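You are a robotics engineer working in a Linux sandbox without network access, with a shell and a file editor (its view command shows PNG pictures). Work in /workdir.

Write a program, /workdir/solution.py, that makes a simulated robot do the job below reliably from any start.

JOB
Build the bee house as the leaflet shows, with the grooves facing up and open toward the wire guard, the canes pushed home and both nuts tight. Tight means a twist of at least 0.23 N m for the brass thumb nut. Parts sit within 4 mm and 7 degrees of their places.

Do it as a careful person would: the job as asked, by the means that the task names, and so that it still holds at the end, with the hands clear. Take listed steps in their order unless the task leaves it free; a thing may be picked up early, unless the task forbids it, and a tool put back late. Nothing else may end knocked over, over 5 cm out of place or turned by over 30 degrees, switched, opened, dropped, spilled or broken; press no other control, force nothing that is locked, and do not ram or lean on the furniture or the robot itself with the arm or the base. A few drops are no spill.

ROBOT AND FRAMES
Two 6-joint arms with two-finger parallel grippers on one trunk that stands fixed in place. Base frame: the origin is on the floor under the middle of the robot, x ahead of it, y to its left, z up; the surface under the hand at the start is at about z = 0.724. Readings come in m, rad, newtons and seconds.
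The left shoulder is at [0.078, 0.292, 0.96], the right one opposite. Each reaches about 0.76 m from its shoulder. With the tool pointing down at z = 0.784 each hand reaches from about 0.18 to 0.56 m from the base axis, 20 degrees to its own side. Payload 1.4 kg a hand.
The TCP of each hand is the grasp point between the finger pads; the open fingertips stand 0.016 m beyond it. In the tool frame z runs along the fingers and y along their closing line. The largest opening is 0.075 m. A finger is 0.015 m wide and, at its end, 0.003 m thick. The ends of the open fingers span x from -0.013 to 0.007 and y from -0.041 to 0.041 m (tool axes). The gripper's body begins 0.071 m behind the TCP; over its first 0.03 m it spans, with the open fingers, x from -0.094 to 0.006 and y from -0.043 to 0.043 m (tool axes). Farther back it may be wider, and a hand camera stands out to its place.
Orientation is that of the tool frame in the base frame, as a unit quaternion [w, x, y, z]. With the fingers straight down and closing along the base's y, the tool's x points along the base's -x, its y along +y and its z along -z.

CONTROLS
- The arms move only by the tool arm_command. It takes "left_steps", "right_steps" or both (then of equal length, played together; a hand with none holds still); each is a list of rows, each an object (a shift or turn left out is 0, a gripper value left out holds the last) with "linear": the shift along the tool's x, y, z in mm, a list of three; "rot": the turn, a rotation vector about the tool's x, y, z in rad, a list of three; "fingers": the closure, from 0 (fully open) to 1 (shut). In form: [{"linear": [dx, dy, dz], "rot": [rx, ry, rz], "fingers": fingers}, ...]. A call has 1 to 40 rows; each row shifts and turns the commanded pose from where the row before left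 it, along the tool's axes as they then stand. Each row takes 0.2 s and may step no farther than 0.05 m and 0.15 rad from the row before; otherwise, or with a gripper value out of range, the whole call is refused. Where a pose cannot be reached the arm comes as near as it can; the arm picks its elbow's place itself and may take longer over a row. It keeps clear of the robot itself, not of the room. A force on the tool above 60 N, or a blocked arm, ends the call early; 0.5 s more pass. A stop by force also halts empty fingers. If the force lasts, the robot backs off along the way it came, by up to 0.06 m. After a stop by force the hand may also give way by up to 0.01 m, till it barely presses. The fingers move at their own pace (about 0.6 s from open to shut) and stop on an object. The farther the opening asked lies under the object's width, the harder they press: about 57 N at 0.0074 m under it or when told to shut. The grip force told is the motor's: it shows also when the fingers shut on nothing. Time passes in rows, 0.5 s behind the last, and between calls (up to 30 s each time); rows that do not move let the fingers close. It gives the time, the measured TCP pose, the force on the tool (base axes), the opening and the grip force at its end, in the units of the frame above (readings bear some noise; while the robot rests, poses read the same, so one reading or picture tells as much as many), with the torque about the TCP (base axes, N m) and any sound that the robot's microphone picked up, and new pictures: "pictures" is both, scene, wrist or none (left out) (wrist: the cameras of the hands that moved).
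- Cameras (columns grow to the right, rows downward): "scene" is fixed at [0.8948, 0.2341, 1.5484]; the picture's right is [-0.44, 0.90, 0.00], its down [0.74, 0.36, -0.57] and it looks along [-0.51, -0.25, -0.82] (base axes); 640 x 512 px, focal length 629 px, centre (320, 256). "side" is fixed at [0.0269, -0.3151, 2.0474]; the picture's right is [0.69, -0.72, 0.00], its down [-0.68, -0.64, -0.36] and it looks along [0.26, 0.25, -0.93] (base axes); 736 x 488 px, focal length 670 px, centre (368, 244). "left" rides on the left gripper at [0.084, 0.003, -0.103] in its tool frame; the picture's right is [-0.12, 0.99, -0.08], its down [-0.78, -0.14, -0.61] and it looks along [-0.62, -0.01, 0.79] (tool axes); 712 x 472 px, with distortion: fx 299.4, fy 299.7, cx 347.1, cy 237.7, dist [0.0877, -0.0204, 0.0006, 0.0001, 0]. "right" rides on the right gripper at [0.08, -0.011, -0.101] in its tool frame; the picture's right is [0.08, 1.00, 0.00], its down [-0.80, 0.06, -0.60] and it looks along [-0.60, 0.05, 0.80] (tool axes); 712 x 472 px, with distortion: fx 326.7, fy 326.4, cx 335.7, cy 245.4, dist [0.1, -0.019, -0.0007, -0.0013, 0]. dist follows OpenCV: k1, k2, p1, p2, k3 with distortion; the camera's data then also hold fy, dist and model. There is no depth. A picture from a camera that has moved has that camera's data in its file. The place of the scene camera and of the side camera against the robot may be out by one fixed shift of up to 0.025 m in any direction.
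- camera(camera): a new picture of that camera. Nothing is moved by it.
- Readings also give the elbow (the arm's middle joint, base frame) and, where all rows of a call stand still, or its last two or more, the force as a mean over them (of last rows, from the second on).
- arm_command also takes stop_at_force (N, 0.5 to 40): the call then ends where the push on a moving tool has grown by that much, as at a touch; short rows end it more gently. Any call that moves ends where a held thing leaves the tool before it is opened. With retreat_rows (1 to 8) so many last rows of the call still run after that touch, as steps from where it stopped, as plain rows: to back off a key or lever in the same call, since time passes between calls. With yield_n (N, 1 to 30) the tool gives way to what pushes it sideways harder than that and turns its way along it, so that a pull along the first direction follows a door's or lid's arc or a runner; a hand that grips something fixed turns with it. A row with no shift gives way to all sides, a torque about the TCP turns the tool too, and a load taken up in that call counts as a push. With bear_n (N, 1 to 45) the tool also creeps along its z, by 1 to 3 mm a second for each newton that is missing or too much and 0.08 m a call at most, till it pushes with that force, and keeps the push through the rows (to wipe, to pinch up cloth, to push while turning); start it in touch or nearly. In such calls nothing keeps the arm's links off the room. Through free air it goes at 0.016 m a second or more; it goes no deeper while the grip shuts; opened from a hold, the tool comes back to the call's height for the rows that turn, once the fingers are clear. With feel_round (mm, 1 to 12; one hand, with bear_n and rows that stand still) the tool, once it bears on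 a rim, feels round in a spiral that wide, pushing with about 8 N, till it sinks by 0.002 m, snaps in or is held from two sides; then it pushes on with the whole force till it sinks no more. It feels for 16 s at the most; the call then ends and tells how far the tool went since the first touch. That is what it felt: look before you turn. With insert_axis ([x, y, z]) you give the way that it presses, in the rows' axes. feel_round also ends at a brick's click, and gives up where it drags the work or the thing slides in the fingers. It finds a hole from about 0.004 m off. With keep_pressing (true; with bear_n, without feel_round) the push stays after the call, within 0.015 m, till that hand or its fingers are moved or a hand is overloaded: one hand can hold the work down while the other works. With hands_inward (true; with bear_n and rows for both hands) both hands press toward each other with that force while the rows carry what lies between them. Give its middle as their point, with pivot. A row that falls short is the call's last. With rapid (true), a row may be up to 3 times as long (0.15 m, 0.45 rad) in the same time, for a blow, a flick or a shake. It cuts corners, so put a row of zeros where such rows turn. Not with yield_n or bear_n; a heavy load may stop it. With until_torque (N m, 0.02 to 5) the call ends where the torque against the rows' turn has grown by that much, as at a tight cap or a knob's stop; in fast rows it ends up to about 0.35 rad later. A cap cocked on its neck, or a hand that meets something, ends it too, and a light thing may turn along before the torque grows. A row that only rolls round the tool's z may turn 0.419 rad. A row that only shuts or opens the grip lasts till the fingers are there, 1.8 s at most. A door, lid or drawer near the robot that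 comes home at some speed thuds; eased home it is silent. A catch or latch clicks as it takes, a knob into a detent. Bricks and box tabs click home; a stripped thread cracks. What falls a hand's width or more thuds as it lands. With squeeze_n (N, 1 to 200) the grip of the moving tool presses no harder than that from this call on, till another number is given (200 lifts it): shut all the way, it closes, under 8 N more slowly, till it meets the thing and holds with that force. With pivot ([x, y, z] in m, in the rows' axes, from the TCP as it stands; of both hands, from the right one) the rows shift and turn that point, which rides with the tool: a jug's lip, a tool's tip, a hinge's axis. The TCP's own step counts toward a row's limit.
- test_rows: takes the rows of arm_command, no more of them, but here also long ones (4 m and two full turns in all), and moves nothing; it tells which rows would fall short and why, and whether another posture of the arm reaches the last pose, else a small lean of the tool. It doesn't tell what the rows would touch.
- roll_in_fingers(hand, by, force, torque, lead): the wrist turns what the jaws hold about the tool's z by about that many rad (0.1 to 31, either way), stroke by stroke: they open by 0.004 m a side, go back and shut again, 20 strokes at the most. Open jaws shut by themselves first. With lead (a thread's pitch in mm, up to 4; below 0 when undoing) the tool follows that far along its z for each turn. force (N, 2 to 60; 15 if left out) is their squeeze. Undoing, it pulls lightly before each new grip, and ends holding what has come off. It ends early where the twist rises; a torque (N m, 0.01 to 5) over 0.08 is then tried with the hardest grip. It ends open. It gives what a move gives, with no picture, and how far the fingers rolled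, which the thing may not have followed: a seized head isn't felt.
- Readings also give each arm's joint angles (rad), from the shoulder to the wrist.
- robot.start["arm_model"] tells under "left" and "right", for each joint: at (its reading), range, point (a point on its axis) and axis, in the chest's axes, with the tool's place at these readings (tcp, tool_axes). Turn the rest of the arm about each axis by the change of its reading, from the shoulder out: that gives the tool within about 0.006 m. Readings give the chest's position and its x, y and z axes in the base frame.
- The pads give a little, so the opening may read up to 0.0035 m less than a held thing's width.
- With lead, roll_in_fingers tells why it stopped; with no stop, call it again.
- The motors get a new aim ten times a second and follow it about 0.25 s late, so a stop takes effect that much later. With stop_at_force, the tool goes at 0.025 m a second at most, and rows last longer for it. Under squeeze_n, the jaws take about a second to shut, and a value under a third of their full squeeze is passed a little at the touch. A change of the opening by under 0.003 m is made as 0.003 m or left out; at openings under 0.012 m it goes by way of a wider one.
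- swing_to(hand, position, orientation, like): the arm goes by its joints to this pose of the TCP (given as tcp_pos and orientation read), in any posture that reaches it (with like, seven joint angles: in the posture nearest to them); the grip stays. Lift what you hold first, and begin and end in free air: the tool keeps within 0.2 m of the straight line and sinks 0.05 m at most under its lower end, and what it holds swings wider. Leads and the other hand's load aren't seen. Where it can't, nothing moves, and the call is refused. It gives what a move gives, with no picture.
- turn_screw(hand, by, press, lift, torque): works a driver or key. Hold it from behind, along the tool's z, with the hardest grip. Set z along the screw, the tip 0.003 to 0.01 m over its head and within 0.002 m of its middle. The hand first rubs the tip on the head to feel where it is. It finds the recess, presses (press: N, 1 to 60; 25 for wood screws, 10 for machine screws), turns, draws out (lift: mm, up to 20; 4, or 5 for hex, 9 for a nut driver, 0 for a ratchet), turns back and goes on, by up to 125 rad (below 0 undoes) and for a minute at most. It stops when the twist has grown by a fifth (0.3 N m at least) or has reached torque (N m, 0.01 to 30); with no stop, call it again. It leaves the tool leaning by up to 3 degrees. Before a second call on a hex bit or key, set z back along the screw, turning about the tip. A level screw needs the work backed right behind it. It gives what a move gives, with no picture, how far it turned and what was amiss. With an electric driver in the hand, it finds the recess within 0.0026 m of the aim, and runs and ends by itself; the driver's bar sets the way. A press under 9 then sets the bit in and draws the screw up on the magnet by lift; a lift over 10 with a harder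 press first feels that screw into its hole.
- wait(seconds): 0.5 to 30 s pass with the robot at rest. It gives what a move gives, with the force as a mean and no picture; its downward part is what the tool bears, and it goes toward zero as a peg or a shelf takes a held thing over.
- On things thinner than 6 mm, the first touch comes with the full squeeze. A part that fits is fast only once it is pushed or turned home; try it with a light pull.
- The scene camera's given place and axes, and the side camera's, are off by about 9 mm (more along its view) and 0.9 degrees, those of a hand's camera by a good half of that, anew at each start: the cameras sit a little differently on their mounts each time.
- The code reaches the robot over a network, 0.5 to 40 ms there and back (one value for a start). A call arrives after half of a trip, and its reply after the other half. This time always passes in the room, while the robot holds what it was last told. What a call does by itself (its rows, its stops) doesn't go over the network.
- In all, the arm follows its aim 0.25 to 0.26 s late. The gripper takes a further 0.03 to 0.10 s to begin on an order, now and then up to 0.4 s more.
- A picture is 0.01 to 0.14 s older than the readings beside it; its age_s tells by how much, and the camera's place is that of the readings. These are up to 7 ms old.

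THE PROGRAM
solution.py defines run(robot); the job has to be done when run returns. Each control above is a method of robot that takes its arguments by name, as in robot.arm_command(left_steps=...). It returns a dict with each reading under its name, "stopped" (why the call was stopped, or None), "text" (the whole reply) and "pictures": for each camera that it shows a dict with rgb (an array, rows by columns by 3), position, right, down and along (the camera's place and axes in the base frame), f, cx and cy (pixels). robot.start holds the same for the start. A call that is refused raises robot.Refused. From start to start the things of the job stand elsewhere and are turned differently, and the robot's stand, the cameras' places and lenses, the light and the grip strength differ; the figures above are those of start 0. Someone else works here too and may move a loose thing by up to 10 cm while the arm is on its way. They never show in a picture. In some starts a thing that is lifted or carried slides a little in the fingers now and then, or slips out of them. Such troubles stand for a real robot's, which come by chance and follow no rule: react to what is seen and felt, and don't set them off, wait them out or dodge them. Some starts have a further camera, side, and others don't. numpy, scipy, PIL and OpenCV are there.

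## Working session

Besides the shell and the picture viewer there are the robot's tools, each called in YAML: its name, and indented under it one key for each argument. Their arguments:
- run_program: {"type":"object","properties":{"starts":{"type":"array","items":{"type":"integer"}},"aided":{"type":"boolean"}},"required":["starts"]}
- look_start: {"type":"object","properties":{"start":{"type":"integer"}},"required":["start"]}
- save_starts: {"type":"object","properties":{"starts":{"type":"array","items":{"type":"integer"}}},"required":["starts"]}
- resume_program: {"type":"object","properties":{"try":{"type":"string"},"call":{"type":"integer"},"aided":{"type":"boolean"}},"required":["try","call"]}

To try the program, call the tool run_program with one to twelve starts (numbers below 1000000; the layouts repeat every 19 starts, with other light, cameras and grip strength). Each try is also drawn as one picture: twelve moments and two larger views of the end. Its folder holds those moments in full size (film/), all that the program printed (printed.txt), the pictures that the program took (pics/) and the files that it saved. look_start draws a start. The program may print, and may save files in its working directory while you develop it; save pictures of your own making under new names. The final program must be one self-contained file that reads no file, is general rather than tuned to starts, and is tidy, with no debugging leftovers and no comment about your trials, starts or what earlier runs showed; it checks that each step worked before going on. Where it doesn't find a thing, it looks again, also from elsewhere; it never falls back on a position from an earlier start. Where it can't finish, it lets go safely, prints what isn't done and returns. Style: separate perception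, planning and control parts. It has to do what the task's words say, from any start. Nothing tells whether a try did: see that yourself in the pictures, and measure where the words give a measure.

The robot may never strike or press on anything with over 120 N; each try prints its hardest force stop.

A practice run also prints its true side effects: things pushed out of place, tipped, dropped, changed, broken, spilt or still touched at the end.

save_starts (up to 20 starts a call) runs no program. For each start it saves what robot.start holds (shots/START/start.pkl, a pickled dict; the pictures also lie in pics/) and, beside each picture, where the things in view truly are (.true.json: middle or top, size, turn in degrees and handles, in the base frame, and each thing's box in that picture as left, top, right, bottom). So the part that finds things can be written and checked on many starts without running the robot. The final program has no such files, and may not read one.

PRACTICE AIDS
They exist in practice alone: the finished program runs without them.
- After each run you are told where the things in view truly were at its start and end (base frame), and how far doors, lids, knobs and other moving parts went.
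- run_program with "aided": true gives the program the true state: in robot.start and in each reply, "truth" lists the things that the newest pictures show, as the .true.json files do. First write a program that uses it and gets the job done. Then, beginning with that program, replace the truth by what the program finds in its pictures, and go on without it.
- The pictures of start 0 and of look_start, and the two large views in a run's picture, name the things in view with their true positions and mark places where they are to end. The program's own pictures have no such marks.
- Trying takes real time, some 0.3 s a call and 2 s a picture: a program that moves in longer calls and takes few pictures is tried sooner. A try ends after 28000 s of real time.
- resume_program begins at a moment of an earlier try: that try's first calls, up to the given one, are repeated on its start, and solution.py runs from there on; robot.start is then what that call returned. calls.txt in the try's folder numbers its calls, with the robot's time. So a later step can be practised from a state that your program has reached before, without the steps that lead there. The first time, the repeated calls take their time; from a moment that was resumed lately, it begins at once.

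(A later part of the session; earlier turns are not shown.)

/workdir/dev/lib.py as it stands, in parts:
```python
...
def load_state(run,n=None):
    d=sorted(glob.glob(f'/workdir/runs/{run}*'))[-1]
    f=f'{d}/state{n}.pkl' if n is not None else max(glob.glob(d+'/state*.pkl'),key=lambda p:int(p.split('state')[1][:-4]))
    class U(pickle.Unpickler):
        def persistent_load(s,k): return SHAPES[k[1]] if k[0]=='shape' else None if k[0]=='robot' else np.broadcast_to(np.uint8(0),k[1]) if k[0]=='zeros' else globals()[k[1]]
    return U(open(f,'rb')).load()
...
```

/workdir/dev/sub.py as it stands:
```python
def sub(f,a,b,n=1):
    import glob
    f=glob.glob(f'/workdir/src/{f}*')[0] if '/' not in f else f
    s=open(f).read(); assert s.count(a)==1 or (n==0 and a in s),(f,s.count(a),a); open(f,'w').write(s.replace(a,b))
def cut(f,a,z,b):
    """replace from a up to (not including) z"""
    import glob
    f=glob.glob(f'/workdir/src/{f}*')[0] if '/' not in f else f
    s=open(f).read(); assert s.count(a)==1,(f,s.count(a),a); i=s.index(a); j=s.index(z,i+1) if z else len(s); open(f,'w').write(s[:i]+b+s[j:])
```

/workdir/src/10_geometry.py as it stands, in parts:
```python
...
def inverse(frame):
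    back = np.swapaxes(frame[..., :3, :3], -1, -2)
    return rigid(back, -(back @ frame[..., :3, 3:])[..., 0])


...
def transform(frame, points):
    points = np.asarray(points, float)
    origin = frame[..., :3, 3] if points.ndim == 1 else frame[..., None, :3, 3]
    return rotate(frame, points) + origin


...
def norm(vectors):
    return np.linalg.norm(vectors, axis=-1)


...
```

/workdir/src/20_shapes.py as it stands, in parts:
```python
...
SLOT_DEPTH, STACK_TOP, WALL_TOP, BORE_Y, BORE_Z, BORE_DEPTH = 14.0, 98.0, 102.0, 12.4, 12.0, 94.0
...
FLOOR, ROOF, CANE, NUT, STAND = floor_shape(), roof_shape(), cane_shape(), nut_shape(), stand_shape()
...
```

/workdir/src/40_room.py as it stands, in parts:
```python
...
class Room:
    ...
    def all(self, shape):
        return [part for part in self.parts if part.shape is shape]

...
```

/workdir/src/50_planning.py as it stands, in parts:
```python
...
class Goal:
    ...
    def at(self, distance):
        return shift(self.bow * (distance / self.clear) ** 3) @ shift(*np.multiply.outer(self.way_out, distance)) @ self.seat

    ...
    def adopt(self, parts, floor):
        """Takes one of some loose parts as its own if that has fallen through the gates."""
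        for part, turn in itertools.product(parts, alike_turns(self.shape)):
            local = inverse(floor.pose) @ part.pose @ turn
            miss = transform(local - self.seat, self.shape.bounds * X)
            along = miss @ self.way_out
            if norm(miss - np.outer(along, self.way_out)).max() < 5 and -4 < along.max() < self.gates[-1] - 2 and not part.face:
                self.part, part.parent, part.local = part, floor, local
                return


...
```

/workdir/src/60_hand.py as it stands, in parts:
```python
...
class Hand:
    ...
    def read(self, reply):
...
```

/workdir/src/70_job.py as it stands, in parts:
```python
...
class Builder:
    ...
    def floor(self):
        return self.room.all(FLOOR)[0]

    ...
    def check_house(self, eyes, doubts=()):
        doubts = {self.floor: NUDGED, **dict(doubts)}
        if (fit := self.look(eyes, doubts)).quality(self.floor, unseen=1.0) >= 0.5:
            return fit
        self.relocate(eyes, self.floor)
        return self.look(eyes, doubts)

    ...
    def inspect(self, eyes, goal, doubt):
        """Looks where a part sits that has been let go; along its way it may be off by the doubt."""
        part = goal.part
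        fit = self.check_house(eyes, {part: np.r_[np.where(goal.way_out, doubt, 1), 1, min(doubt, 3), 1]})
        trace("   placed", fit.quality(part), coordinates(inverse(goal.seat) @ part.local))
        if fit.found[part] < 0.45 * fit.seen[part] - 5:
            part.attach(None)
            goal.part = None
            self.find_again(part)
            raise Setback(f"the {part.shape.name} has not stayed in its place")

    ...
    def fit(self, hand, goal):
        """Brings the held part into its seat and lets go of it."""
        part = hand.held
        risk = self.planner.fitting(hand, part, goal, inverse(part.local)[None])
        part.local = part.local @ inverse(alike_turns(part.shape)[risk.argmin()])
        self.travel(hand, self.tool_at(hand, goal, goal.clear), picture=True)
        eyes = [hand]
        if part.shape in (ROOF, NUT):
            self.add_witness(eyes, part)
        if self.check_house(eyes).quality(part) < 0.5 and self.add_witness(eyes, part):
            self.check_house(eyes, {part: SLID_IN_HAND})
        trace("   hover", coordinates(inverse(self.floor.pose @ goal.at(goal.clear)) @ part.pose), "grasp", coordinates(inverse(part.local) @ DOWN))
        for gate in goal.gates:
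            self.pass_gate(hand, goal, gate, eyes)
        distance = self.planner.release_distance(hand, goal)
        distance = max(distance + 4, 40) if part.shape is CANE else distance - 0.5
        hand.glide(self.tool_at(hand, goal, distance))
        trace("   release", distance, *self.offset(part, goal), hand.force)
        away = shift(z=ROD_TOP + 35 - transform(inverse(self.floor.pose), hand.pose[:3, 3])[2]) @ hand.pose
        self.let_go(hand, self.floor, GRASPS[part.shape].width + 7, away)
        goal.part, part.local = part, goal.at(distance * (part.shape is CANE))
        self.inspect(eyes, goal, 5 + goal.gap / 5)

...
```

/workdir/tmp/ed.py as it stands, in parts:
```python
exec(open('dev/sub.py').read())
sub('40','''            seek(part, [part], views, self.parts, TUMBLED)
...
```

```bash
cd /workdir && cat src/30_perception.py
```

```text
# =============================================================================
# Perception: pictures, edge fitting and searching
# =============================================================================

def camera_pose(picture):
    axes = np.column_stack([picture["right"], picture["down"], picture["along"]])
    return rigid(Rotation.from_matrix(axes).as_matrix(), 1000 * np.asarray(picture["position"]))


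def sample(image, pixels):
    pixels = pixels.astype(np.float32)
    flat = pixels.reshape(len(pixels), -1, 2)
    return cv2.remap(image, flat, None, cv2.INTER_LINEAR).reshape(pixels.shape[:-1] + image.shape[2:])


def blocked(planes, eye, points, margin):
    """Which points lie behind one of the solids with these face planes, grown by the margin."""
    if not len(points):
        return np.zeros(0, bool)
    hull = np.r_[[eye], corners(points.min(0), points.max(0))]
    planes = planes[(planes[..., :3] @ hull.T + planes[..., 3:] < margin).any(2).all(1)]
    start = (planes[..., :3] @ eye + planes[..., 3] - margin)[..., None]
    end = planes[..., :3] @ points.T + planes[..., 3:] - margin
    with np.errstate(divide="ignore", invalid="ignore"):
        crossing = start / (start - end)
    enter = np.where(start > 0, np.where(end < 0, crossing, 2.0), 0.0).max(1)
    leave = np.where((start <= 0) & (end > 0), crossing, 1.0).min(1)
    return (enter < leave).any(0)


def edge_field(colours):
    """Edge direction (as a doubled angle) and brightness slope, both levelling off at strong edges, and hue."""
    scale = 1 / (cv2.blur(colours[..., 0], (3, 3)) + 40)[..., None]
    dx, dy = (cv2.Sobel(colours, -1, *order, scale=0.125) * scale for order in ((0, 1), (1, 0)))
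    xx, xy, yy = (np.einsum("ijk,ijk->ij", a, b) for a, b in ((dx, dx), (dx, dy), (dy, dy)))
    energy = xx + yy + 0.045 ** 2
    return np.dstack([(xx - yy) / energy, 2 * xy / energy, dx[..., 0] / energy ** 0.5, dy[..., 0] / energy ** 0.5,
                      colours[..., 1:] * scale])


class View(Placed):
    """A picture of a wrist camera, with the pose of the camera and the gripper in front of it."""

    def __init__(self, picture, arm, joints, width, other_arm=NO_SOLIDS):
        super().__init__(arm.tool(joints) @ arm.mount())
        self.rgb, self.arm, self.joints = np.asarray(picture["rgb"], np.uint8), arm, joints
        self.gripper, self.other_arm = face_planes(gripper_solids(width)), face_planes(other_arm)
        self.chest = face_planes(CHEST_SOLID[None])
        self.focal = picture["f"]
        self.matrix = np.array([[self.focal, 0, picture["cx"]], [0, picture.get("fy", self.focal), picture["cy"]],
                                [0, 0, 1.0]])
        self.distortion = np.array(picture.get("dist", np.zeros(5)), float)
        self.bracket = inverse(arm.nominal_tool(joints)) @ camera_pose(picture)

    @property
    def eye(self):
        return self.pose[:3, 3]

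    @property
    def robot(self):
        """The face planes of those parts of the robot that may be in the picture."""
        return np.concatenate([self.gripper @ self.arm.mount() @ inverse(self.pose), self.other_arm, self.chest])

    def project(self, points):
        """Pixels of points; those that the camera cannot see land outside the picture."""
        local = transform(inverse(self.pose), points)
        depth = np.maximum(local[..., 2], 1.0)
        x, y = local[..., 0] / depth, local[..., 1] / depth
        k1, k2, p1, p2, k3 = self.distortion
        square = x * x + y * y
        bounded = np.minimum(square, 2.5)
        radial = 1 + bounded * (k1 + bounded * (k2 + bounded * k3))
        bent = np.stack([x * radial + 2 * p1 * x * y + p2 * (square + 2 * x * x),
                         y * radial + 2 * p2 * x * y + p1 * (square + 2 * y * y)], -1)
        pixels = bent * np.diag(self.matrix)[:2] + self.matrix[:2, 2]
        return np.where(((local[..., 2] > 20) & (square < 2.5))[..., None], pixels, -100.0)

    def inside(self, pixels, border=3):
        return ((pixels > border) & (pixels < np.array(self.rgb.shape[1::-1]) - 1 - border)).all(-1)

    def shows(self, points, hiders):
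        hidden = blocked(np.concatenate([self.robot, hiders]), self.eye, points, 0.7)
        return self.inside(self.project(points)) & ~hidden

    def rays(self, pixels):
        """Directions of pixels in the camera's frame, with a depth of one."""
        flat = cv2.undistortPointsIter(np.reshape(pixels, (-1, 1, 2)).astype(float), self.matrix, self.distortion,
                                       None, None, (cv2.TERM_CRITERIA_COUNT, 12, 0))
        return np.column_stack([flat[:, 0], np.ones(len(flat))])

    @cached_property
    def colours(self):
        """Brightness and two colour differences, lightly smoothed."""
        mix = np.float32([[0.3, 0.5, 0.2], [0.9, -0.9, 0], [0.45, 0.45, -0.9]])
        return cv2.GaussianBlur(self.rgb.astype(np.float32) @ mix.T, (0, 0), 0.6)

    @cached_property
    def field(self):
        return cv2.GaussianBlur(edge_field(self.colours)[..., :4], (0, 0), 1.2)

    @cached_property
    def clear(self):
        """Mask of the pixels that the gripper leaves free."""
        mask = np.ones(self.rgb.shape[:2], np.uint8)
        rows, columns = np.mgrid[:mask.shape[0]:4, :mask.shape[1]:4]
        far = transform(self.pose, 1000 * self.rays(np.stack([columns, rows], -1)))
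        free = ~blocked(self.robot, self.eye, far, 2.0)
        return cv2.resize(free.reshape(rows.shape).astype(np.uint8), mask.shape[::-1], interpolation=cv2.INTER_NEAREST)


def visible_edges(part, view, hiders):
    """The edge samples of a part that a view shows."""
    edges = part.edges
    sight = unit(view.eye - edges["point"])
    edges["point"] += edges["radius"][:, None] * unit(np.cross(edges["tangent"], sight))
    facing = np.maximum(dot(edges["face"], sight), dot(edges["other"], sight))
    shown = (facing > np.where(edges["dark"].any(1), 0.17, 0.02)) | (edges["radius"] != 0)
    shown &= (np.abs(dot(edges["tangent"], sight)) < 0.985) & view.inside(view.project(edges["point"]))
    edges = edges[shown]
    for planes, margin in ((part.planes, -0.2), (view.robot, 0.7), (hiders, 0.7)):
        edges = edges[~blocked(planes, view.eye, edges["point"], margin)]
    return edges


def match_edges(edges, view, reach):
    """For each edge sample the picture's best edge within reach (px): its pixel, offset, trust and share."""
    pixels = view.project(edges["point"])
    along = (view.project(edges["point"] + 0.1 * edges["tangent"]) - pixels) * 10
    share = edges["weight"] * np.minimum(1.0, norm(along) * edges["length"] / 3)
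    along = unit(along)
    across = along[:, ::-1] * [1, -1]
    polarity = np.sign(dot(view.project(edges["point"] + 0.1 * edges["dark"]) - pixels, across))
    offsets = np.arange(-reach - 1.5, reach + 1.6, 0.5)
    grid = pixels[:, None, None] + offsets[:, None, None] * across[:, None, None] \
        + np.array([-1.0, 0, 1])[:, None] * along[:, None, None]
    patch = sample(view.colours, grid)
    profile = patch.mean(2)
    slope = (profile[:, 3:] - profile[:, :-3]) / 1.5
    drift = norm(patch[:, :, 2] - patch[:, :, 0]) / 2
    strength = norm(slope) * (slope[..., 0] * polarity[:, None] <= 0)
    offsets = (offsets[3:] + offsets[:-3])[1:-1] / 2
    before, peak, after = strength[:, :-2], strength[:, 1:-1], strength[:, 2:]
    contrast = np.maximum(peak - drift[:, 2:-3], 0) / (profile[:, 2:-3, 0] + 40)
    trust = (peak >= before) * (peak > after) * contrast ** 2 / (contrast ** 2 + 0.025 ** 2)
    best = np.arange(len(edges)), np.argmax(trust * contrast ** 0.3 * np.exp(-(offsets / reach) ** 2), 1)
    bend = np.minimum(before[best] - 2 * peak[best] + after[best], -1e-6)
    offset = offsets[best[1]] + np.clip(0.25 * (before[best] - after[best]) / bend, -0.25, 0.25)
    return pixels + offset[:, None] * across, offset, trust[best], share


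def seek(item, parts, views, others, spreads, frame=None):
    """Moves a part or a view to where the parts' edges agree best with the pictures, by a narrowing random search.

    The spreads of the search are taken in the given frame, else in that of the part or view.
    """
    chance, scale = np.random.default_rng(0), np.r_[spreads[:3], np.radians(spreads[3:])]
    frame, samples = item.pose if frame is None else frame, []
    for view in views:
        edges = np.concatenate([visible_edges(part, view, face_planes(solids_of(others, part))) for part in parts])
        share = np.cumsum(edges["weight"] * edges["length"] / norm(edges["point"] - view.eye) ** 2)
        if len(edges) > 5:
            samples.append((view, edges[np.searchsorted(share, (np.arange(160) + 0.5) / 160 * share[-1])]))
    best = np.zeros((1, 6))
    for count, width in ((900, 1.0), (25, 0.25), (15, 0.1)):
        steps = np.r_[best, (best + width * chance.normal(size=(count, *best.shape)) * (scale > 0)).reshape(-1, 6)]
        moves = frame @ twist(steps * scale * (-1 if item in views else 1)) @ inverse(frame)
        score = -0.004 * dot(steps, steps)
        for view, edges in samples:
            start = view.project(edges["point"])
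            u, v = unit(view.project(edges["point"] + 0.1 * edges["tangent"]) - start).T
            dark = np.sign(dot(view.project(edges["point"] + 0.1 * edges["dark"]) - start, np.c_[-v, u]))
            plain = 1 - 0.6 * np.abs(dark)
            pattern = np.c_[plain * (u * u - v * v), -2 * plain * u * v, -0.8 * dark * u, 0.8 * dark * v]
            score += dot(sample(view.field, view.project(transform(moves, edges["point"]))), pattern).mean(1)
        best = steps[np.argsort(-score)[:16]]
    frame = inverse(item.pose) @ frame
    item.local = item.local @ twist(untwist(frame @ twist(best[0] * scale) @ inverse(frame)))


class Fit:
    """Moves parts, and cameras too, until the parts' edges lie on the edges in the pictures.

    `spreads` tells for each part or view that may move how far it may be (mm and degrees, in its own
    frame) from its present pose, or from that in `priors`; `others` are the parts that may hide them.
    """

    def __init__(self, parts, views, others, spreads, reaches=(4, 3, 2, 1, 0.5, 0.5), priors=None):
        self.parts, self.views, self.others = parts, views, others
        self.free = list(spreads)
        self.priors = [priors[item] if priors else item.local for item in self.free]
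        self.stiffness = np.concatenate([np.r_[s[:3], np.radians(s[3:])] for s in spreads.values()]) ** -2.0
        for reach in reaches:
            self.improve(reach)

    def block(self, item):
        index = self.free.index(item)
        return slice(6 * index, 6 * index + 6)

    def improve(self, reach):
        table = [np.zeros((0, len(self.stiffness) + 3))]
        self.seen = dict.fromkeys(self.parts, 0.0)
        self.found = dict.fromkeys(self.parts, 0.0)
        for part in self.parts:
            hiders = face_planes(solids_of(self.others, part))
            for view in self.views:
                edges = visible_edges(part, view, hiders)
                if not len(edges):
                    continue
                sight = edges["point"] - view.eye
                span = np.clip(np.ceil(2 * reach * view.focal / np.median(norm(sight))) / 2, 1.5, 16)
                pixels, offset, trust, share = match_edges(edges, view, span)
                normal = unit(np.cross(rotate(view.pose, view.rays(pixels)), edges["tangent"]))
                normal *= (view.focal / dot(sight, view.pose[:3, 2]))[:, None]
                row = np.zeros((len(edges), len(self.stiffness)))
                for item, sign in ((part, 1), (part.parent, 1), (view, -1)):
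                    if item in self.free:
                        back = inverse(item.pose)
                        local, lever = rotate(back, normal), transform(back, edges["point"])
                        row[:, self.block(item)] += sign * np.c_[local, np.cross(lever, local)]
                table.append(np.column_stack([row, dot(normal, sight), trust * share, np.full(len(row), span)]))
                self.seen[part] += share.sum()
                self.found[part] += np.sum(share * trust * np.exp(-(offset / 1.2) ** 4))
        table = np.concatenate(table)
        rows, (errors, weights, spans) = table[:, :-3], table[:, -3:].T
        moved = np.concatenate([untwist(inverse(prior) @ item.local) for prior, item in zip(self.priors, self.free)])
        step = np.zeros(len(moved))
        for scale in np.outer([1.0, 0.6, 0.4, 0.35], spans):
            weighted = rows.T * (weights / (1 + ((errors + rows @ step) / scale) ** 2) ** 2 / np.maximum(scale, 0.8) ** 2)
            self.covariance = np.linalg.inv(weighted @ rows + np.diag(self.stiffness))
            step = -self.covariance @ (weighted @ errors + self.stiffness * moved)
        for item in self.free:
            item.local = item.local @ twist(step[self.block(item)])

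    def quality(self, part, unseen=0.0):
        """The share of the visible edges of a part, and of what it carries, that the pictures confirm."""
        family = [other for other in self.parts if part in (other, other.parent)]
        return (sum(map(self.found.get, family)) + 5 * unseen) / (sum(map(self.seen.get, family)) + 5)


class EdgeMap:
    """The edges and colours of some views, drawn onto one level plane; shapes are searched for in it."""

    CELL, RIM = 1.5, 85

    def __init__(self, views, height, low, high):
        self.origin = np.asarray(low, float)
        self.size = np.ceil((np.asarray(high) - low) / self.CELL).astype(int)
        xs, ys = (np.float32(start + self.CELL * np.arange(-self.RIM, count + self.RIM))
                  for start, count in zip(self.origin, self.size))
        plane = np.array([[0, self.CELL, xs[0]], [self.CELL, 0, ys[0]], [0, 0, height], [0, 0, 1]])
        total = np.zeros((len(xs), len(ys), 6), np.float32)
        weight = np.full(total.shape[:2], 0.1, np.float32)
        for view in views:
            pixels, _ = cv2.initUndistortRectifyMap(view.matrix, view.distortion, np.eye(3),
                                                    np.linalg.inv(inverse(view.pose)[:3] @ plane),
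                                                    weight.shape[::-1], cv2.CV_32FC2)
            (x, y, z), (a, b, c) = view.eye.tolist(), view.pose[:3, 2].tolist()
            square = (xs[:, None] - x) ** 2 + (ys - y) ** 2 + float(height - z) ** 2
            depth = a * (xs[:, None] - x) + b * (ys - y) + c * float(height - z)
            usable = (3.5 * depth * np.abs(depth) > square) * sample(view.clear, pixels)
            share = np.clip(float(view.focal * (z - height)) / square, 0, 0.8) ** 2 * cv2.erode(usable, np.ones((5, 5)))
            total += share[..., None] * edge_field(sample(view.colours, pixels))
            weight += share
        field = total / weight[..., None]
        angles = np.radians(np.arange(24, dtype=np.float32) * 15)
        plain = [field[..., 0] * np.cos(2 * a) + field[..., 1] * np.sin(2 * a) for a in angles[:12]]
        signed = [0.4 * plain[i % 12] - 0.8 * (field[..., 2] * np.cos(a) + field[..., 3] * np.sin(a))
                  for i, a in enumerate(angles)]
        self.layers = [np.round(60 * layer).astype(np.int16) for layer in plain + signed]
        self.hues = field[..., 4:] - cv2.blur(field[..., 4:], (150, 150))

    def search(self, shape):
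        """The places (x, y, yaw, score) of a shape whose level lies in this plane, the likeliest first."""
        edges = shape.edges
        edges = edges[(np.abs(edges["point"][:, 2] - shape.level) < 1) & (np.abs(edges["tangent"][:, 2]) < 0.1)]
        share = np.cumsum(edges["weight"] * edges["length"])
        edges = edges[np.searchsorted(share, (np.arange(140) + 0.5) / 140 * share[-1])]
        signed = edges["dark"].any(1)
        across = np.where(signed[:, None], edges["dark"], np.cross(edges["tangent"], Z))
        facing = np.degrees(np.arctan2(across[:, 1], across[:, 0]))
        points = np.concatenate([edges["point"] + edges["radius"][:, None] * across, 0.92 * edges["point"][::3]])
        tint = np.round(60 * np.clip(8 * self.hues @ np.float32(shape.hue), -1, 1)).astype(np.int16)
        yaws = np.arange(0, 360 / shape.symmetry, 170 / norm(points[:, :2]).max()) if shape.symmetry else [0.0]
        best, best_yaw = np.zeros(self.size, np.int16), np.zeros(self.size, np.float32)
        for yaw in yaws:
            cells = np.round(rotate(pose(yaw=yaw), points)[:, :2] / self.CELL).astype(int) + self.RIM
            sector = np.round((facing + yaw) / 15).astype(int)
            layers = [self.layers[index] for index in np.where(signed, 12 + sector % 24, sector % 12)]
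            score = np.zeros(self.size, np.int16)
            for (i, j), layer in itertools.zip_longest(cells, layers, fillvalue=tint):
                score += layer[i:i + self.size[0], j:j + self.size[1]]
            best_yaw[score > best] = yaw
            np.maximum(best, score, out=best)
        peaks = np.argwhere((best == ndimage.maximum_filter(best, 9)) & (best > 1700))
        peaks = peaks[np.argsort(-best[tuple(peaks.T)])]
        return [(*(self.origin + self.CELL * peak), best_yaw[tuple(peak)], best[tuple(peak)] / 8400) for peak in peaks]
```

```bash
cd /workdir && cat src/20_shapes.py | sed -n '150,326p'; cat > tmp/d186.py <<'E'
b=load_state('075_start186',170)
for g in b.steps[4]:
    for p in b.room.all(CANE):
        l=inverse(b.floor.pose)@p.pose
        print(g.part is not None, p.parent, p.face, transform(l-g.seat,CANE.bounds*X).ravel())
print(BORE_DEPTH)
E
./py tmp/d186.py | awk 'NR%1==0' | head -20
```

```text
        shape.edges = shape.edges[~(np.any(gaps, 0) & (point[:, 0] < -49.8) & (point[:, 2] == height))]
    return shape


def wall_shape(name, half_length, wired=False):
    shape = Shape(name, 90.0, symmetry=2)
    shape.box((-half_length, -3.85, 0.2), (half_length, 3.85, 89.8), foot=1.0)
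    if wired:
        for side in (-1, 1):
            shape.line((-63, 4 * side, 81), (63, 4 * side, 81), side * Y)
            for x in (-64, 64):
                shape.line((x, 4 * side, 20), (x, 4 * side, 80), side * Y)
    return shape


def cane_shape():
    shape = Shape("cane", 0.0, symmetry=2, hue=(-1.0, 0.9))
    shape.bar((-49, 0, 0), (49, 0, 0), 6.0)
    for end in (-1, 1):
        shape.ring((end * 49.5, 0, 0), 5.9, end * X, hole=False, weight=0.7)
        shape.ring((end * 50, 0, 0), 4.0, end * X)
    return shape


def roof_shape():
    shape = Shape("roof", 12.0, hue=(0.8, -0.3))
    shape.box((-81.9, -82, 0), (70.1, 82, 12))
    shape.box((-81.4, -8.6, 12), (69.4, 8.6, 26.2))
    for y in (-ROD_Y, ROD_Y):
        shape.ring((ROD_X, y, 12), 3.4, Z, weight=4.0)
    return shape


def nut_shape():
    shape = Shape("nut", 26.2, symmetry=0, hue=(0, 0.5), luck=0.48)
    shape.bar((0, 0, 0), (0, 0, 15), 7.2)
    shape.bar((0, 0, 15), (0, 0, 26.2), 11.8)
    shape.ring((0, 0, 26.2), 11.7, Z, hole=False)
    shape.ring((0, 0, 26.2), 3.15, Z, weight=2.0)
    shape.ring((0, 0, 15), 11.8, -Z, hole=False, weight=0.4)
    shape.ring((0, 0, 0), 7.2, -Z, hole=False)
    shape.ring((0, 0, 0), 3.15, -Z, weight=2.0)
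    shape.may_lie(180)
    return shape


def plate_shape(name, half_length, half_width, height):
    shape = Shape(name, height, symmetry=2)
    shape.box((-half_length, -half_width, 0), (half_length, half_width, height))
    return shape


RACK_SLOTS, RACK_BOTTOM, CANE_HEIGHT = (-56.0, -28.0, 0.0, 28.0, 56.0), 5.7, 12.0


def loaded_rack_shape():
    shape = plate_shape("loaded wall rack", 82, 68, 20)
    shape.level = RACK_BOTTOM + 90
    for y, half_length in zip(RACK_SLOTS, (49.5, 72.7, 49.5, 72.7, 49.5)):
        shape.box((-half_length, y - 3.85, 20), (half_length, y + 3.85, shape.level))
    return shape


def cane_rack_shape():
    shape = plate_shape("cane rack", 30, 70, 1)
    for x in (-25, 25):
        shape.bulk((x - 2, -58, 0), (x + 2, 58, 10))
    return shape


def stand_shape():
    """A leaflet stand from behind, with its frame in the left end of its foot."""
    shape = Shape("leaflet stand", 3.0)
    shape.line((-95, 84, 3), (-95, -80, 3), Z, dark=-X)
    shape.line((-95, 84, 3), (85, 84, 3), Z, dark=Y)
    shape.line((-80, 1, 3), (60, 1, 3), Z, weight=0.5)
    shape.bulk((-95, -337, 0), (95, 84, 3))
    board = corners((91, -337, 0), (97, 84, 310)) - 180 * np.outer(CORNERS[:, 2], X)
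    gussets = corners((-85, -255, 0), (93, 3, 215)) + np.outer(CORNERS[:, 2] * (52 - 175 * CORNERS[:, 0]), X)
    shape.solids = np.concatenate([shape.solids, [board, gussets]])
    return shape


FLOOR, ROOF, CANE, NUT, STAND = floor_shape(), roof_shape(), cane_shape(), nut_shape(), stand_shape()
PALE_TRAY = layer_shape("pale tray", 16.0, [(8.15, 16.9, 40.1)])
DARK_TRAY = layer_shape("dark tray", 16.0, [(6.15, 10.85, 40.6), (14.15, 18.85, 40.6)])
BLOCK = layer_shape("cane block", 24.0, hue=(-1.0, 0))
SHORT_WALL, LONG_WALL = wall_shape("short wall", 49.6), wall_shape("long wall", 72.7)
GUARD = wall_shape("wire guard", 72.7, wired=True)
WALLS = SHORT_WALL, LONG_WALL, GUARD
WALL_RACK, LOADED_RACK, CANE_RACK = plate_shape("wall rack", 82, 68, 20), loaded_rack_shape(), cane_rack_shape()


def gripper_solids(width):
    """The fingers and the body of the gripper in the tool frame."""
    sections = [(16, -8, 5.5, 3.5), (-13, -31, 7, 8.5), (-43, -66, 7, 21.5), (-57, -93, 7, 26.5), (-72, -94, 7, 26.5)]
    rims = np.array([[(x, thickness * side, z) for x in (far, near) for side in (0, 1)]
                     for z, far, near, thickness in sections])
    finger = np.stack([rims[1:], rims[:-1]], 2).reshape(-1, 8, 3) + width / 2 * Y
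    return np.concatenate([finger, finger * [1, -1, 1], [corners((-94, -44, -100), (7, 44, -70))]])


NO_SOLIDS = np.zeros((0, 8, 3))
WRIST_SOLIDS = np.array([corners((6, -16, -150), (85, 16, -106)), corners((-76, -30, -200), (6, 30, -100))])
CAMERA_SOLID = corners((-17, -14, -30), (17, 14, 2))
LINK_SOLIDS = {2: np.array([corners((0, -32, -5), (245, 32, 92))]),
               3: np.array([corners((-35, -46, -35), (105, 46, 40)), corners((32, -32, 35), (109, 32, 92))])}
CHEST_SOLID = corners((-100, -430, 792), (166, 430, 864))
BODY_SOLIDS = np.array([CHEST_SOLID] + [corners((5, y - 55, 864), (120, y + 55, 1000)) for y in (300, -300)])


class Part(Placed):
    """A thing in the room, with its pose as last seen."""

    def __init__(self, shape, frame):
        super().__init__(frame)
        self.shape = shape
        self.direction_proof, self.failed_grasps, self.cramped = 0.0, [], False

    @property
    def solids(self):
        return transform(self.pose, self.shape.solids)

    @property
    def edges(self):
        edges = self.shape.edges.copy()
        edges["point"] = transform(self.pose, edges["point"])
        for name in ("tangent", "face", "other", "dark"):
            edges[name] = rotate(self.pose, edges[name])
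        return edges

    @property
    def planes(self):
        return self.shape.planes @ inverse(self.pose)

    @property
    def middle(self):
        return transform(self.pose, self.shape.bounds.mean(0))

    @property
    def face(self):
        """Which of its shape's resting poses the part is nearest to; 0 is upright."""
        return int(np.argmax([rest[2, :3] @ self.pose[2, :3] for rest in self.shape.rests]))

    def covers(self, points, margin=0.0):
        """Which points lie within the part's outline, seen along its z."""
        local, (low, high) = transform(inverse(self.pose), points)[..., :2], self.shape.bounds[:, :2]
        return ((local > low - margin) & (local < high + margin)).all(-1)

    def overlaps(self, others):
        spots = transform(self.pose, np.outer([-0.6, 0, 0.6], X * self.shape.bounds[1, 0]))
        return any(other.covers(spots, 5).any() for other in others)


def solids_of(things, *left_out):
    return np.concatenate([NO_SOLIDS] + [thing.solids for thing in things if thing not in left_out])


def lying(shape, rest):
    """A shape as it looks in one of its fallen poses."""
    edges = Part(shape, rest).edges
    upper = (np.maximum(edges["face"], edges["other"])[:, 2] > 0.5) | (edges["radius"] != 0)
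    turned = Shape(shape.name, np.median(edges["point"][upper & (np.abs(edges["tangent"][:, 2]) < 0.1), 2]), hue=shape.hue)
    turned.edges = edges
    return turned


def assembly(base, parts):
    """The shape of a part together with those that it carries."""
    if parts == [base]:
        return base.shape
    parts = [Part(part.shape, inverse(base.pose) @ part.pose) for part in parts]
    roofed = any(part.shape is ROOF for part in parts)
    shape = Shape(base.shape.name, WALL_TOP + ROOF.level if roofed else base.shape.level)
    shape.edges, shape.solids = np.concatenate([part.edges for part in parts]), solids_of(parts)
    shape.boxes = base.shape.boxes
    return shapeTraceback (most recent call last):
  File "/workdir/tmp/d186.py", line 1, in <module>
    b=load_state('075_start186',170)
      ^^^^^^^^^^
NameError: name 'load_state' is not defined
```

```bash
cd /workdir && cat py; sed -i '1i exec(open("/workdir/dev/lib.py").read())' tmp/d186.py; ./py tmp/d186.py | head -20
```

```text
#!/bin/bash
cd /workdir; PYTHONPATH=/workdir:/workdir/tmp:$PYTHONPATH exec python3 "$@"
False None 0 [-63.96  89.18  -2.57 -64.12  93.07   1.53]
False None 0 [  90.74  470.28  -73.93 -104.86  461.47  -73.79]
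False None 0 [ 98.66 373.35 -73.49 -97.04 365.81 -73.45]
False None 0 [101.89 441.38 -73.78 -93.51 430.49 -73.6 ]
False None 0 [-63.96  64.38  -2.57 -64.12  68.27   1.53]
False None 0 [  90.74  445.48  -73.93 -104.86  436.67  -73.79]
False None 0 [ 98.66 348.55 -73.49 -97.04 341.01 -73.45]
False None 0 [101.89 416.58 -73.78 -93.51 405.69 -73.6 ]
False None 0 [-63.96  20.18  -2.57 -64.12  24.07   1.53]
False None 0 [  90.74  401.28  -73.93 -104.86  392.47  -73.79]
False None 0 [ 98.66 304.35 -73.49 -97.04 296.81 -73.45]
False None 0 [101.89 372.38 -73.78 -93.51 361.49 -73.6 ]
False None 0 [-63.96  -4.62  -2.57 -64.12  -0.73   1.53]
False None 0 [  90.74  376.48  -73.93 -104.86  367.67  -73.79]
False None 0 [ 98.66 279.55 -73.49 -97.04 272.01 -73.45]
False None 0 [101.89 347.58 -73.78 -93.51 336.69 -73.6 ]
94.0
```

```bash
cd /workdir && cat > tmp/e1.py <<'E'
exec(open('dev/sub.py').read())
sub('50',"norm(miss - np.outer(along, self.way_out)).max() < 5 and","norm(miss - np.outer(along, self.way_out)).mean() < 8 and")
sub('50',"if that has fallen through the gates.","if that has passed the gates.")
sub('70',"""        part = goal.part
        fit = self.check_house(eyes, {part: np.r_[np.where(goal.way_out, doubt, 1), 1, min(doubt, 3), 1]})
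""","""        part, play = goal.part, np.clip(doubt / 5, 1, 2.5)
        fit = self.check_house(eyes, {part: np.r_[np.where(goal.way_out, doubt, play), 1, min(doubt, 3), play]})
""")
sub('70',"""        goal.part, part.local = part, goal.at(distance * (part.shape is CANE))
""","""        goal.part = part
        part.local = goal.at(goal.gap * (part.shape is CANE))
""")
E
python3 tmp/e1.py; ls -d runs/* | wc -l; ls runs/*/state8.pkl | wc -l; ls runs/*/state8.pkl | sed 's/runs.//;s/.state8.pkl//' | tr '\n' ' '; cat tools.py | head -40; cat src/35_calibration.py
```

```text
151
83
016_start0 019_start1 020_start1 039_start1 043_start0 043_start2 043_start3 043_start5 044_start11 044_start2 044_start4 044_start5 046_start10 046_start13 046_start4 046_start6 050_start61 050_start62 050_start65 050_start67 051_start81 051_start84 051_start87 051_start91 052_start82 052_start83 052_start85 052_start92 055_start101 055_start104 055_start106 055_start111 056_start107 056_start109 056_start96 056_start97 057_start112 057_start113 057_start114 057_start117 057_start125 057_start129 059_start132 059_start133 059_start151 059_start152 061_start133 063_start153 063_start154 063_start155 063_start156 063_start157 063_start158 066_start159 066_start160 066_start161 066_start162 066_start163 066_start164 067_start165 067_start166 067_start167 067_start168 067_start169 067_start170 067_start171 067_start172 069_start173 069_start174 069_start175 069_start176 069_start177 069_start178 069_start179 069_start180 075_start181 075_start182 075_start183 075_start184 075_start185 075_start186 075_start187 075_start188 import cv2, numpy as np, glob, json, pickle
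def montage(files, cols, out, scale=1.0):
    ims=[cv2.imread(f) if isinstance(f,str) else f for f in files]
    ims=[cv2.resize(i,None,fx=scale,fy=scale,interpolation=cv2.INTER_AREA if scale<1 else cv2.INTER_CUBIC) for i in ims]
    h=max(i.shape[0] for i in ims); w=max(i.shape[1] for i in ims)
    rows=(len(ims)+cols-1)//cols
    M=np.zeros((rows*h,cols*w,3),np.uint8)
    for k,i in enumerate(ims):
        M[k//cols*h:k//cols*h+i.shape[0],k%cols*w:k%cols*w+i.shape[1]]=i
    cv2.imwrite(out,M)
def loadpic(f):
    d=json.load(open(f.replace('.png','.json')))
    for k in ('position','right','down','along','dist'):
        if k in d: d[k]=np.array(d[k],float)
    d['rgb']=cv2.imread(f)[...,::-1].copy()
    return d
def Kof(d): return np.array([[d['f'],0,d['cx']],[0,d.get('fy',d['f']),d['cy']],[0,0,1]])
def rays(d,uv):
    uv=np.array(uv,float).reshape(-1,1,2)
    n=cv2.undistortPointsIter(uv,Kof(d),d.get('dist',np.zeros(5)),None,None,(3,30,1e-9)).reshape(-1,2)
    v=n[:,:1]*d['right']+n[:,1:]*d['down']+d['along']
    return v/np.linalg.norm(v,axis=1)[:,None]
def proj(d,P):
    P=np.array(P,float).reshape(-1,3)-d['position']
    C=np.stack([P@d['right'],P@d['down'],P@d['along']],1)
    return cv2.projectPoints(C,np.zeros(3),np.zeros(3),Kof(d),d.get('dist',np.zeros(5)))[0].reshape(-1,2)
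def tri(os,vs):
    A=sum(np.eye(3)-np.outer(v,v) for v in vs); b=sum((np.eye(3)-np.outer(v,v))@o for o,v in zip(os,vs))
    return np.linalg.solve(A,b)
def logpics(run):
    L=pickle.load(open(f'runs/{run}/log.pkl','rb'))
    out=[]
    for e in L:
        p=e['r'].get('pictures',{}).get(e['side'])
        if p is not None: out.append((e,p))
    return out
def lab(rgb,t,flip=True):
    im=rgb[::-1,::-1,::-1].copy() if flip else rgb[...,::-1].copy()
    cv2.putText(im,str(t),(5,25),0,0.8,(0,255,255),2); return im
def rec(run,load=True):


# =============================================================================
# Perception: calibration of both arms from the room's texture
# =============================================================================

def feature_tracks(views):
    """Points seen in three or more views, each as a list of (view number, ray)."""
    sift = cv2.SIFT_create(nfeatures=1800, contrastThreshold=0.012, enable_precise_upscale=True)
    features = []
    for view in views:
        grey = cv2.cvtColor(view.rgb, cv2.COLOR_RGB2GRAY)
        keys, codes = sift.detectAndCompute(grey, cv2.erode(view.clear * (grey > 25), np.ones((7, 7))))
        features.append((view.rays([key.pt for key in keys]), np.sqrt(codes / codes.sum(1, keepdims=True))))
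    groups = {}
    for i, j in itertools.combinations(range(len(views)), 2):
        (rays_i, codes_i), (rays_j, codes_j) = features[i], features[j]
        likeness = codes_i @ codes_j.T
        partner, rival = likeness.argmax(1), likeness.argmax(0)
        second, first = np.partition(likeness, -2, axis=1)[:, -2:].T
        own = np.flatnonzero((1 - first < 0.6 * (1 - second)) & (rival[partner] == np.arange(len(partner))))
        plane = unit(np.cross(views[i].eye - views[j].eye, rotate(views[i].pose, rays_i[own])))
        own = own[np.abs(dot(plane, unit(rotate(views[j].pose, rays_j[partner[own]])))) < 0.25]
        if len(own) < 15:
            continue
        _, agree = cv2.findEssentialMat(rays_i[own, :2], rays_j[partner[own], :2], np.eye(3), cv2.USAC_MAGSAC,
                                        0.999, 0.003)
        if agree is None or agree.sum() < 13:
            continue
        for a in own[agree[:, 0] > 0]:
            ends = (i, a), (j, partner[a])
            group = frozenset().union(*(groups.get(end, {end}) for end in ends))
            groups.update(dict.fromkeys(group, group))
    return [[(i, features[i][0][a]) for i, a in sorted(group)] for group in dict.fromkeys(groups.values())
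            if 3 <= len(group) == len({i for i, _ in group})]


def triangulate(eyes, rays):
    across = np.eye(3) - rays[:, :, None] * rays[:, None, :]
    return np.linalg.solve(across.sum(0) + 1e-9 * np.eye(3), np.einsum("nij,nj->i", across, eyes))


class Calibration:
    """Bundle adjustment over the arms' errors, each camera pose, the table's height and the room's points."""

    JITTER = np.r_[0.7, 0.7, 0.7, 0.002, 0.002, 0.002]

    def __init__(self, views):
        self.views = views
        self.arms = list(dict.fromkeys(view.arm for view in views))
        for arm in self.arms:
            brackets = np.array([view.bracket for view in views if view.arm is arm])
            arm.bracket = rigid(Rotation.from_matrix(brackets[:, :3, :3]).mean().as_matrix(), brackets[:, :3, 3].mean(0))
        self.spread = np.concatenate([arm.SPREAD for arm in self.arms] + [self.JITTER] * len(views) + [[30.0]])
        self.usual = np.concatenate([arm.USUAL for arm in self.arms] + [np.zeros(6 * len(views)), [720.0]])
        self.state = self.usual.copy()
        self.gather_points()
        for scale in (20, 12, 8, 5, 3, 2, 1.5, 1, 1, 0.7):
            self.improve(scale)
        self.publish()

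    def level(self, feet):
        """Levels the room by points of the table top, each given with the views that fixed its place."""
        for point, views in feet:
            local = np.array([transform(inverse(view.pose), point) for view in views])
            self.rays = np.r_[self.rays, local[:, :2] / local[:, 2:]]
            self.view_of = np.r_[self.view_of, [self.views.index(view) for view in views]]
            self.point_of = np.r_[self.point_of, [len(self.points)] * len(views)]
            self.points, self.on_table = np.r_[self.points, [point]], np.r_[self.on_table, True]
        self.state[-1] = np.median(self.points[self.on_table, 2])
        for scale in (3, 1.5, 1, 0.7, 0.7):
            self.improve(scale)
        self.publish()
        return self.points[self.on_table]

    def publish(self):
        for arm, errors in zip(self.arms, self.arm_errors(self.state)):
            arm.errors = errors
        for view, frame in zip(self.views, self.cameras(self.state)):
            view.pose = frame
        self.table = self.state[-1]

    def arm_errors(self, state):
        return np.split(state[..., :len(self.arms) * len(Kinematics.USUAL)], len(self.arms), -1)

    def cameras(self, state):
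        errors = dict(zip(self.arms, self.arm_errors(state)))
        jitters = np.split(state[..., -1 - 6 * len(self.views):-1], len(self.views), -1)
        return np.array([view.arm.tool(view.joints, errors[view.arm]) @ view.arm.mount(errors[view.arm]) @ twist(jitter)
                         for view, jitter in zip(self.views, jitters)])

    def gather_points(self):
        points, sightings = [], []
        for track in feature_tracks(self.views):
            eyes = np.array([self.views[i].eye for i, _ in track])
            rays = unit(np.array([rotate(self.views[i].pose, ray) for i, ray in track]))
            point = triangulate(eyes, rays)
            if dot(unit(point - eyes), rays).min() > 0.99 and 60 < norm(point - eyes).min() < 2500:
                sightings += [(i, len(points), *ray[:2]) for i, ray in track]
                points.append(point)
        sightings = np.array(sightings)
        self.points, self.rays = np.array(points), sightings[:, 2:]
        self.view_of, self.point_of = sightings[:, :2].T.astype(int)
        self.on_table = np.zeros(len(points), bool)

    def improve(self, scale):
        cameras, count = self.cameras(self.state), len(self.points)
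        nudged = self.cameras(self.state + np.diag(self.spread) * 1e-3)
        slopes = np.array([untwist(inverse(camera) @ near).T * 1e3 for camera, near in zip(cameras, nudged)])
        back = inverse(cameras)[self.view_of]
        local = np.einsum("nij,nj->ni", back[:, :3, :3], self.points[self.point_of]) + back[:, :3, 3]
        depth = np.maximum(local[:, 2], 20)[:, None]
        error = 320 * (local[:, :2] / depth - self.rays)
        self.misfit = norm(error)
        root = 1 / (0.5 * np.hypot(1, self.misfit / scale))[:, None]
        by_local = np.dstack([np.eye(2) + 0 * error[..., None], -local[:, :2] / depth]) * (320 * root / depth)[..., None]
        by_point = by_local @ back[:, :3, :3]
        by_camera = np.dstack([-by_local, np.cross(by_local, local[:, None])])
        own = np.zeros((len(cameras), 6, 7))
        np.add.at(own, self.view_of, by_camera.mT @ np.dstack([by_camera, error * root]))
        point = np.tile(np.c_[np.eye(3) / 200 ** 2, np.zeros(3)], (count, 1, 1))
        np.add.at(point, self.point_of, by_point.mT @ np.dstack([by_point, error * root]))
        link = np.zeros((count, 3, len(cameras), 6))
        link[self.point_of, :, self.view_of] = by_point.mT @ by_camera
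        link = link.reshape(count, 3, -1) @ slopes.reshape(-1, len(self.state))
        normal = np.sum(slopes.mT @ own[..., :6] @ slopes, 0) + np.eye(len(self.state))
        gradient = np.sum(slopes.mT @ own[..., 6:], 0)[:, 0] + (self.state - self.usual) / self.spread
        rise = self.points[:, 2] - self.state[-1]
        weight = 6 * self.on_table / (1 + (rise / (2 * scale)) ** 2)
        point[:, 2, 2:] += np.c_[weight, weight * rise]
        link[:, 2, -1] -= weight * self.spread[-1]
        normal[-1, -1] += weight.sum() * self.spread[-1] ** 2
        gradient[-1] -= weight @ rise * self.spread[-1]
        solved = np.linalg.solve(point[..., :3], np.dstack([link, point[..., 3]]))
        reduced = link.reshape(3 * count, -1).T @ solved.reshape(3 * count, -1)
        step = -np.linalg.solve(normal - reduced[:, :-1], gradient - reduced[:, -1])
        self.state = self.state + step * self.spread
        self.points = self.points - solved @ np.r_[step, 1.0]
```

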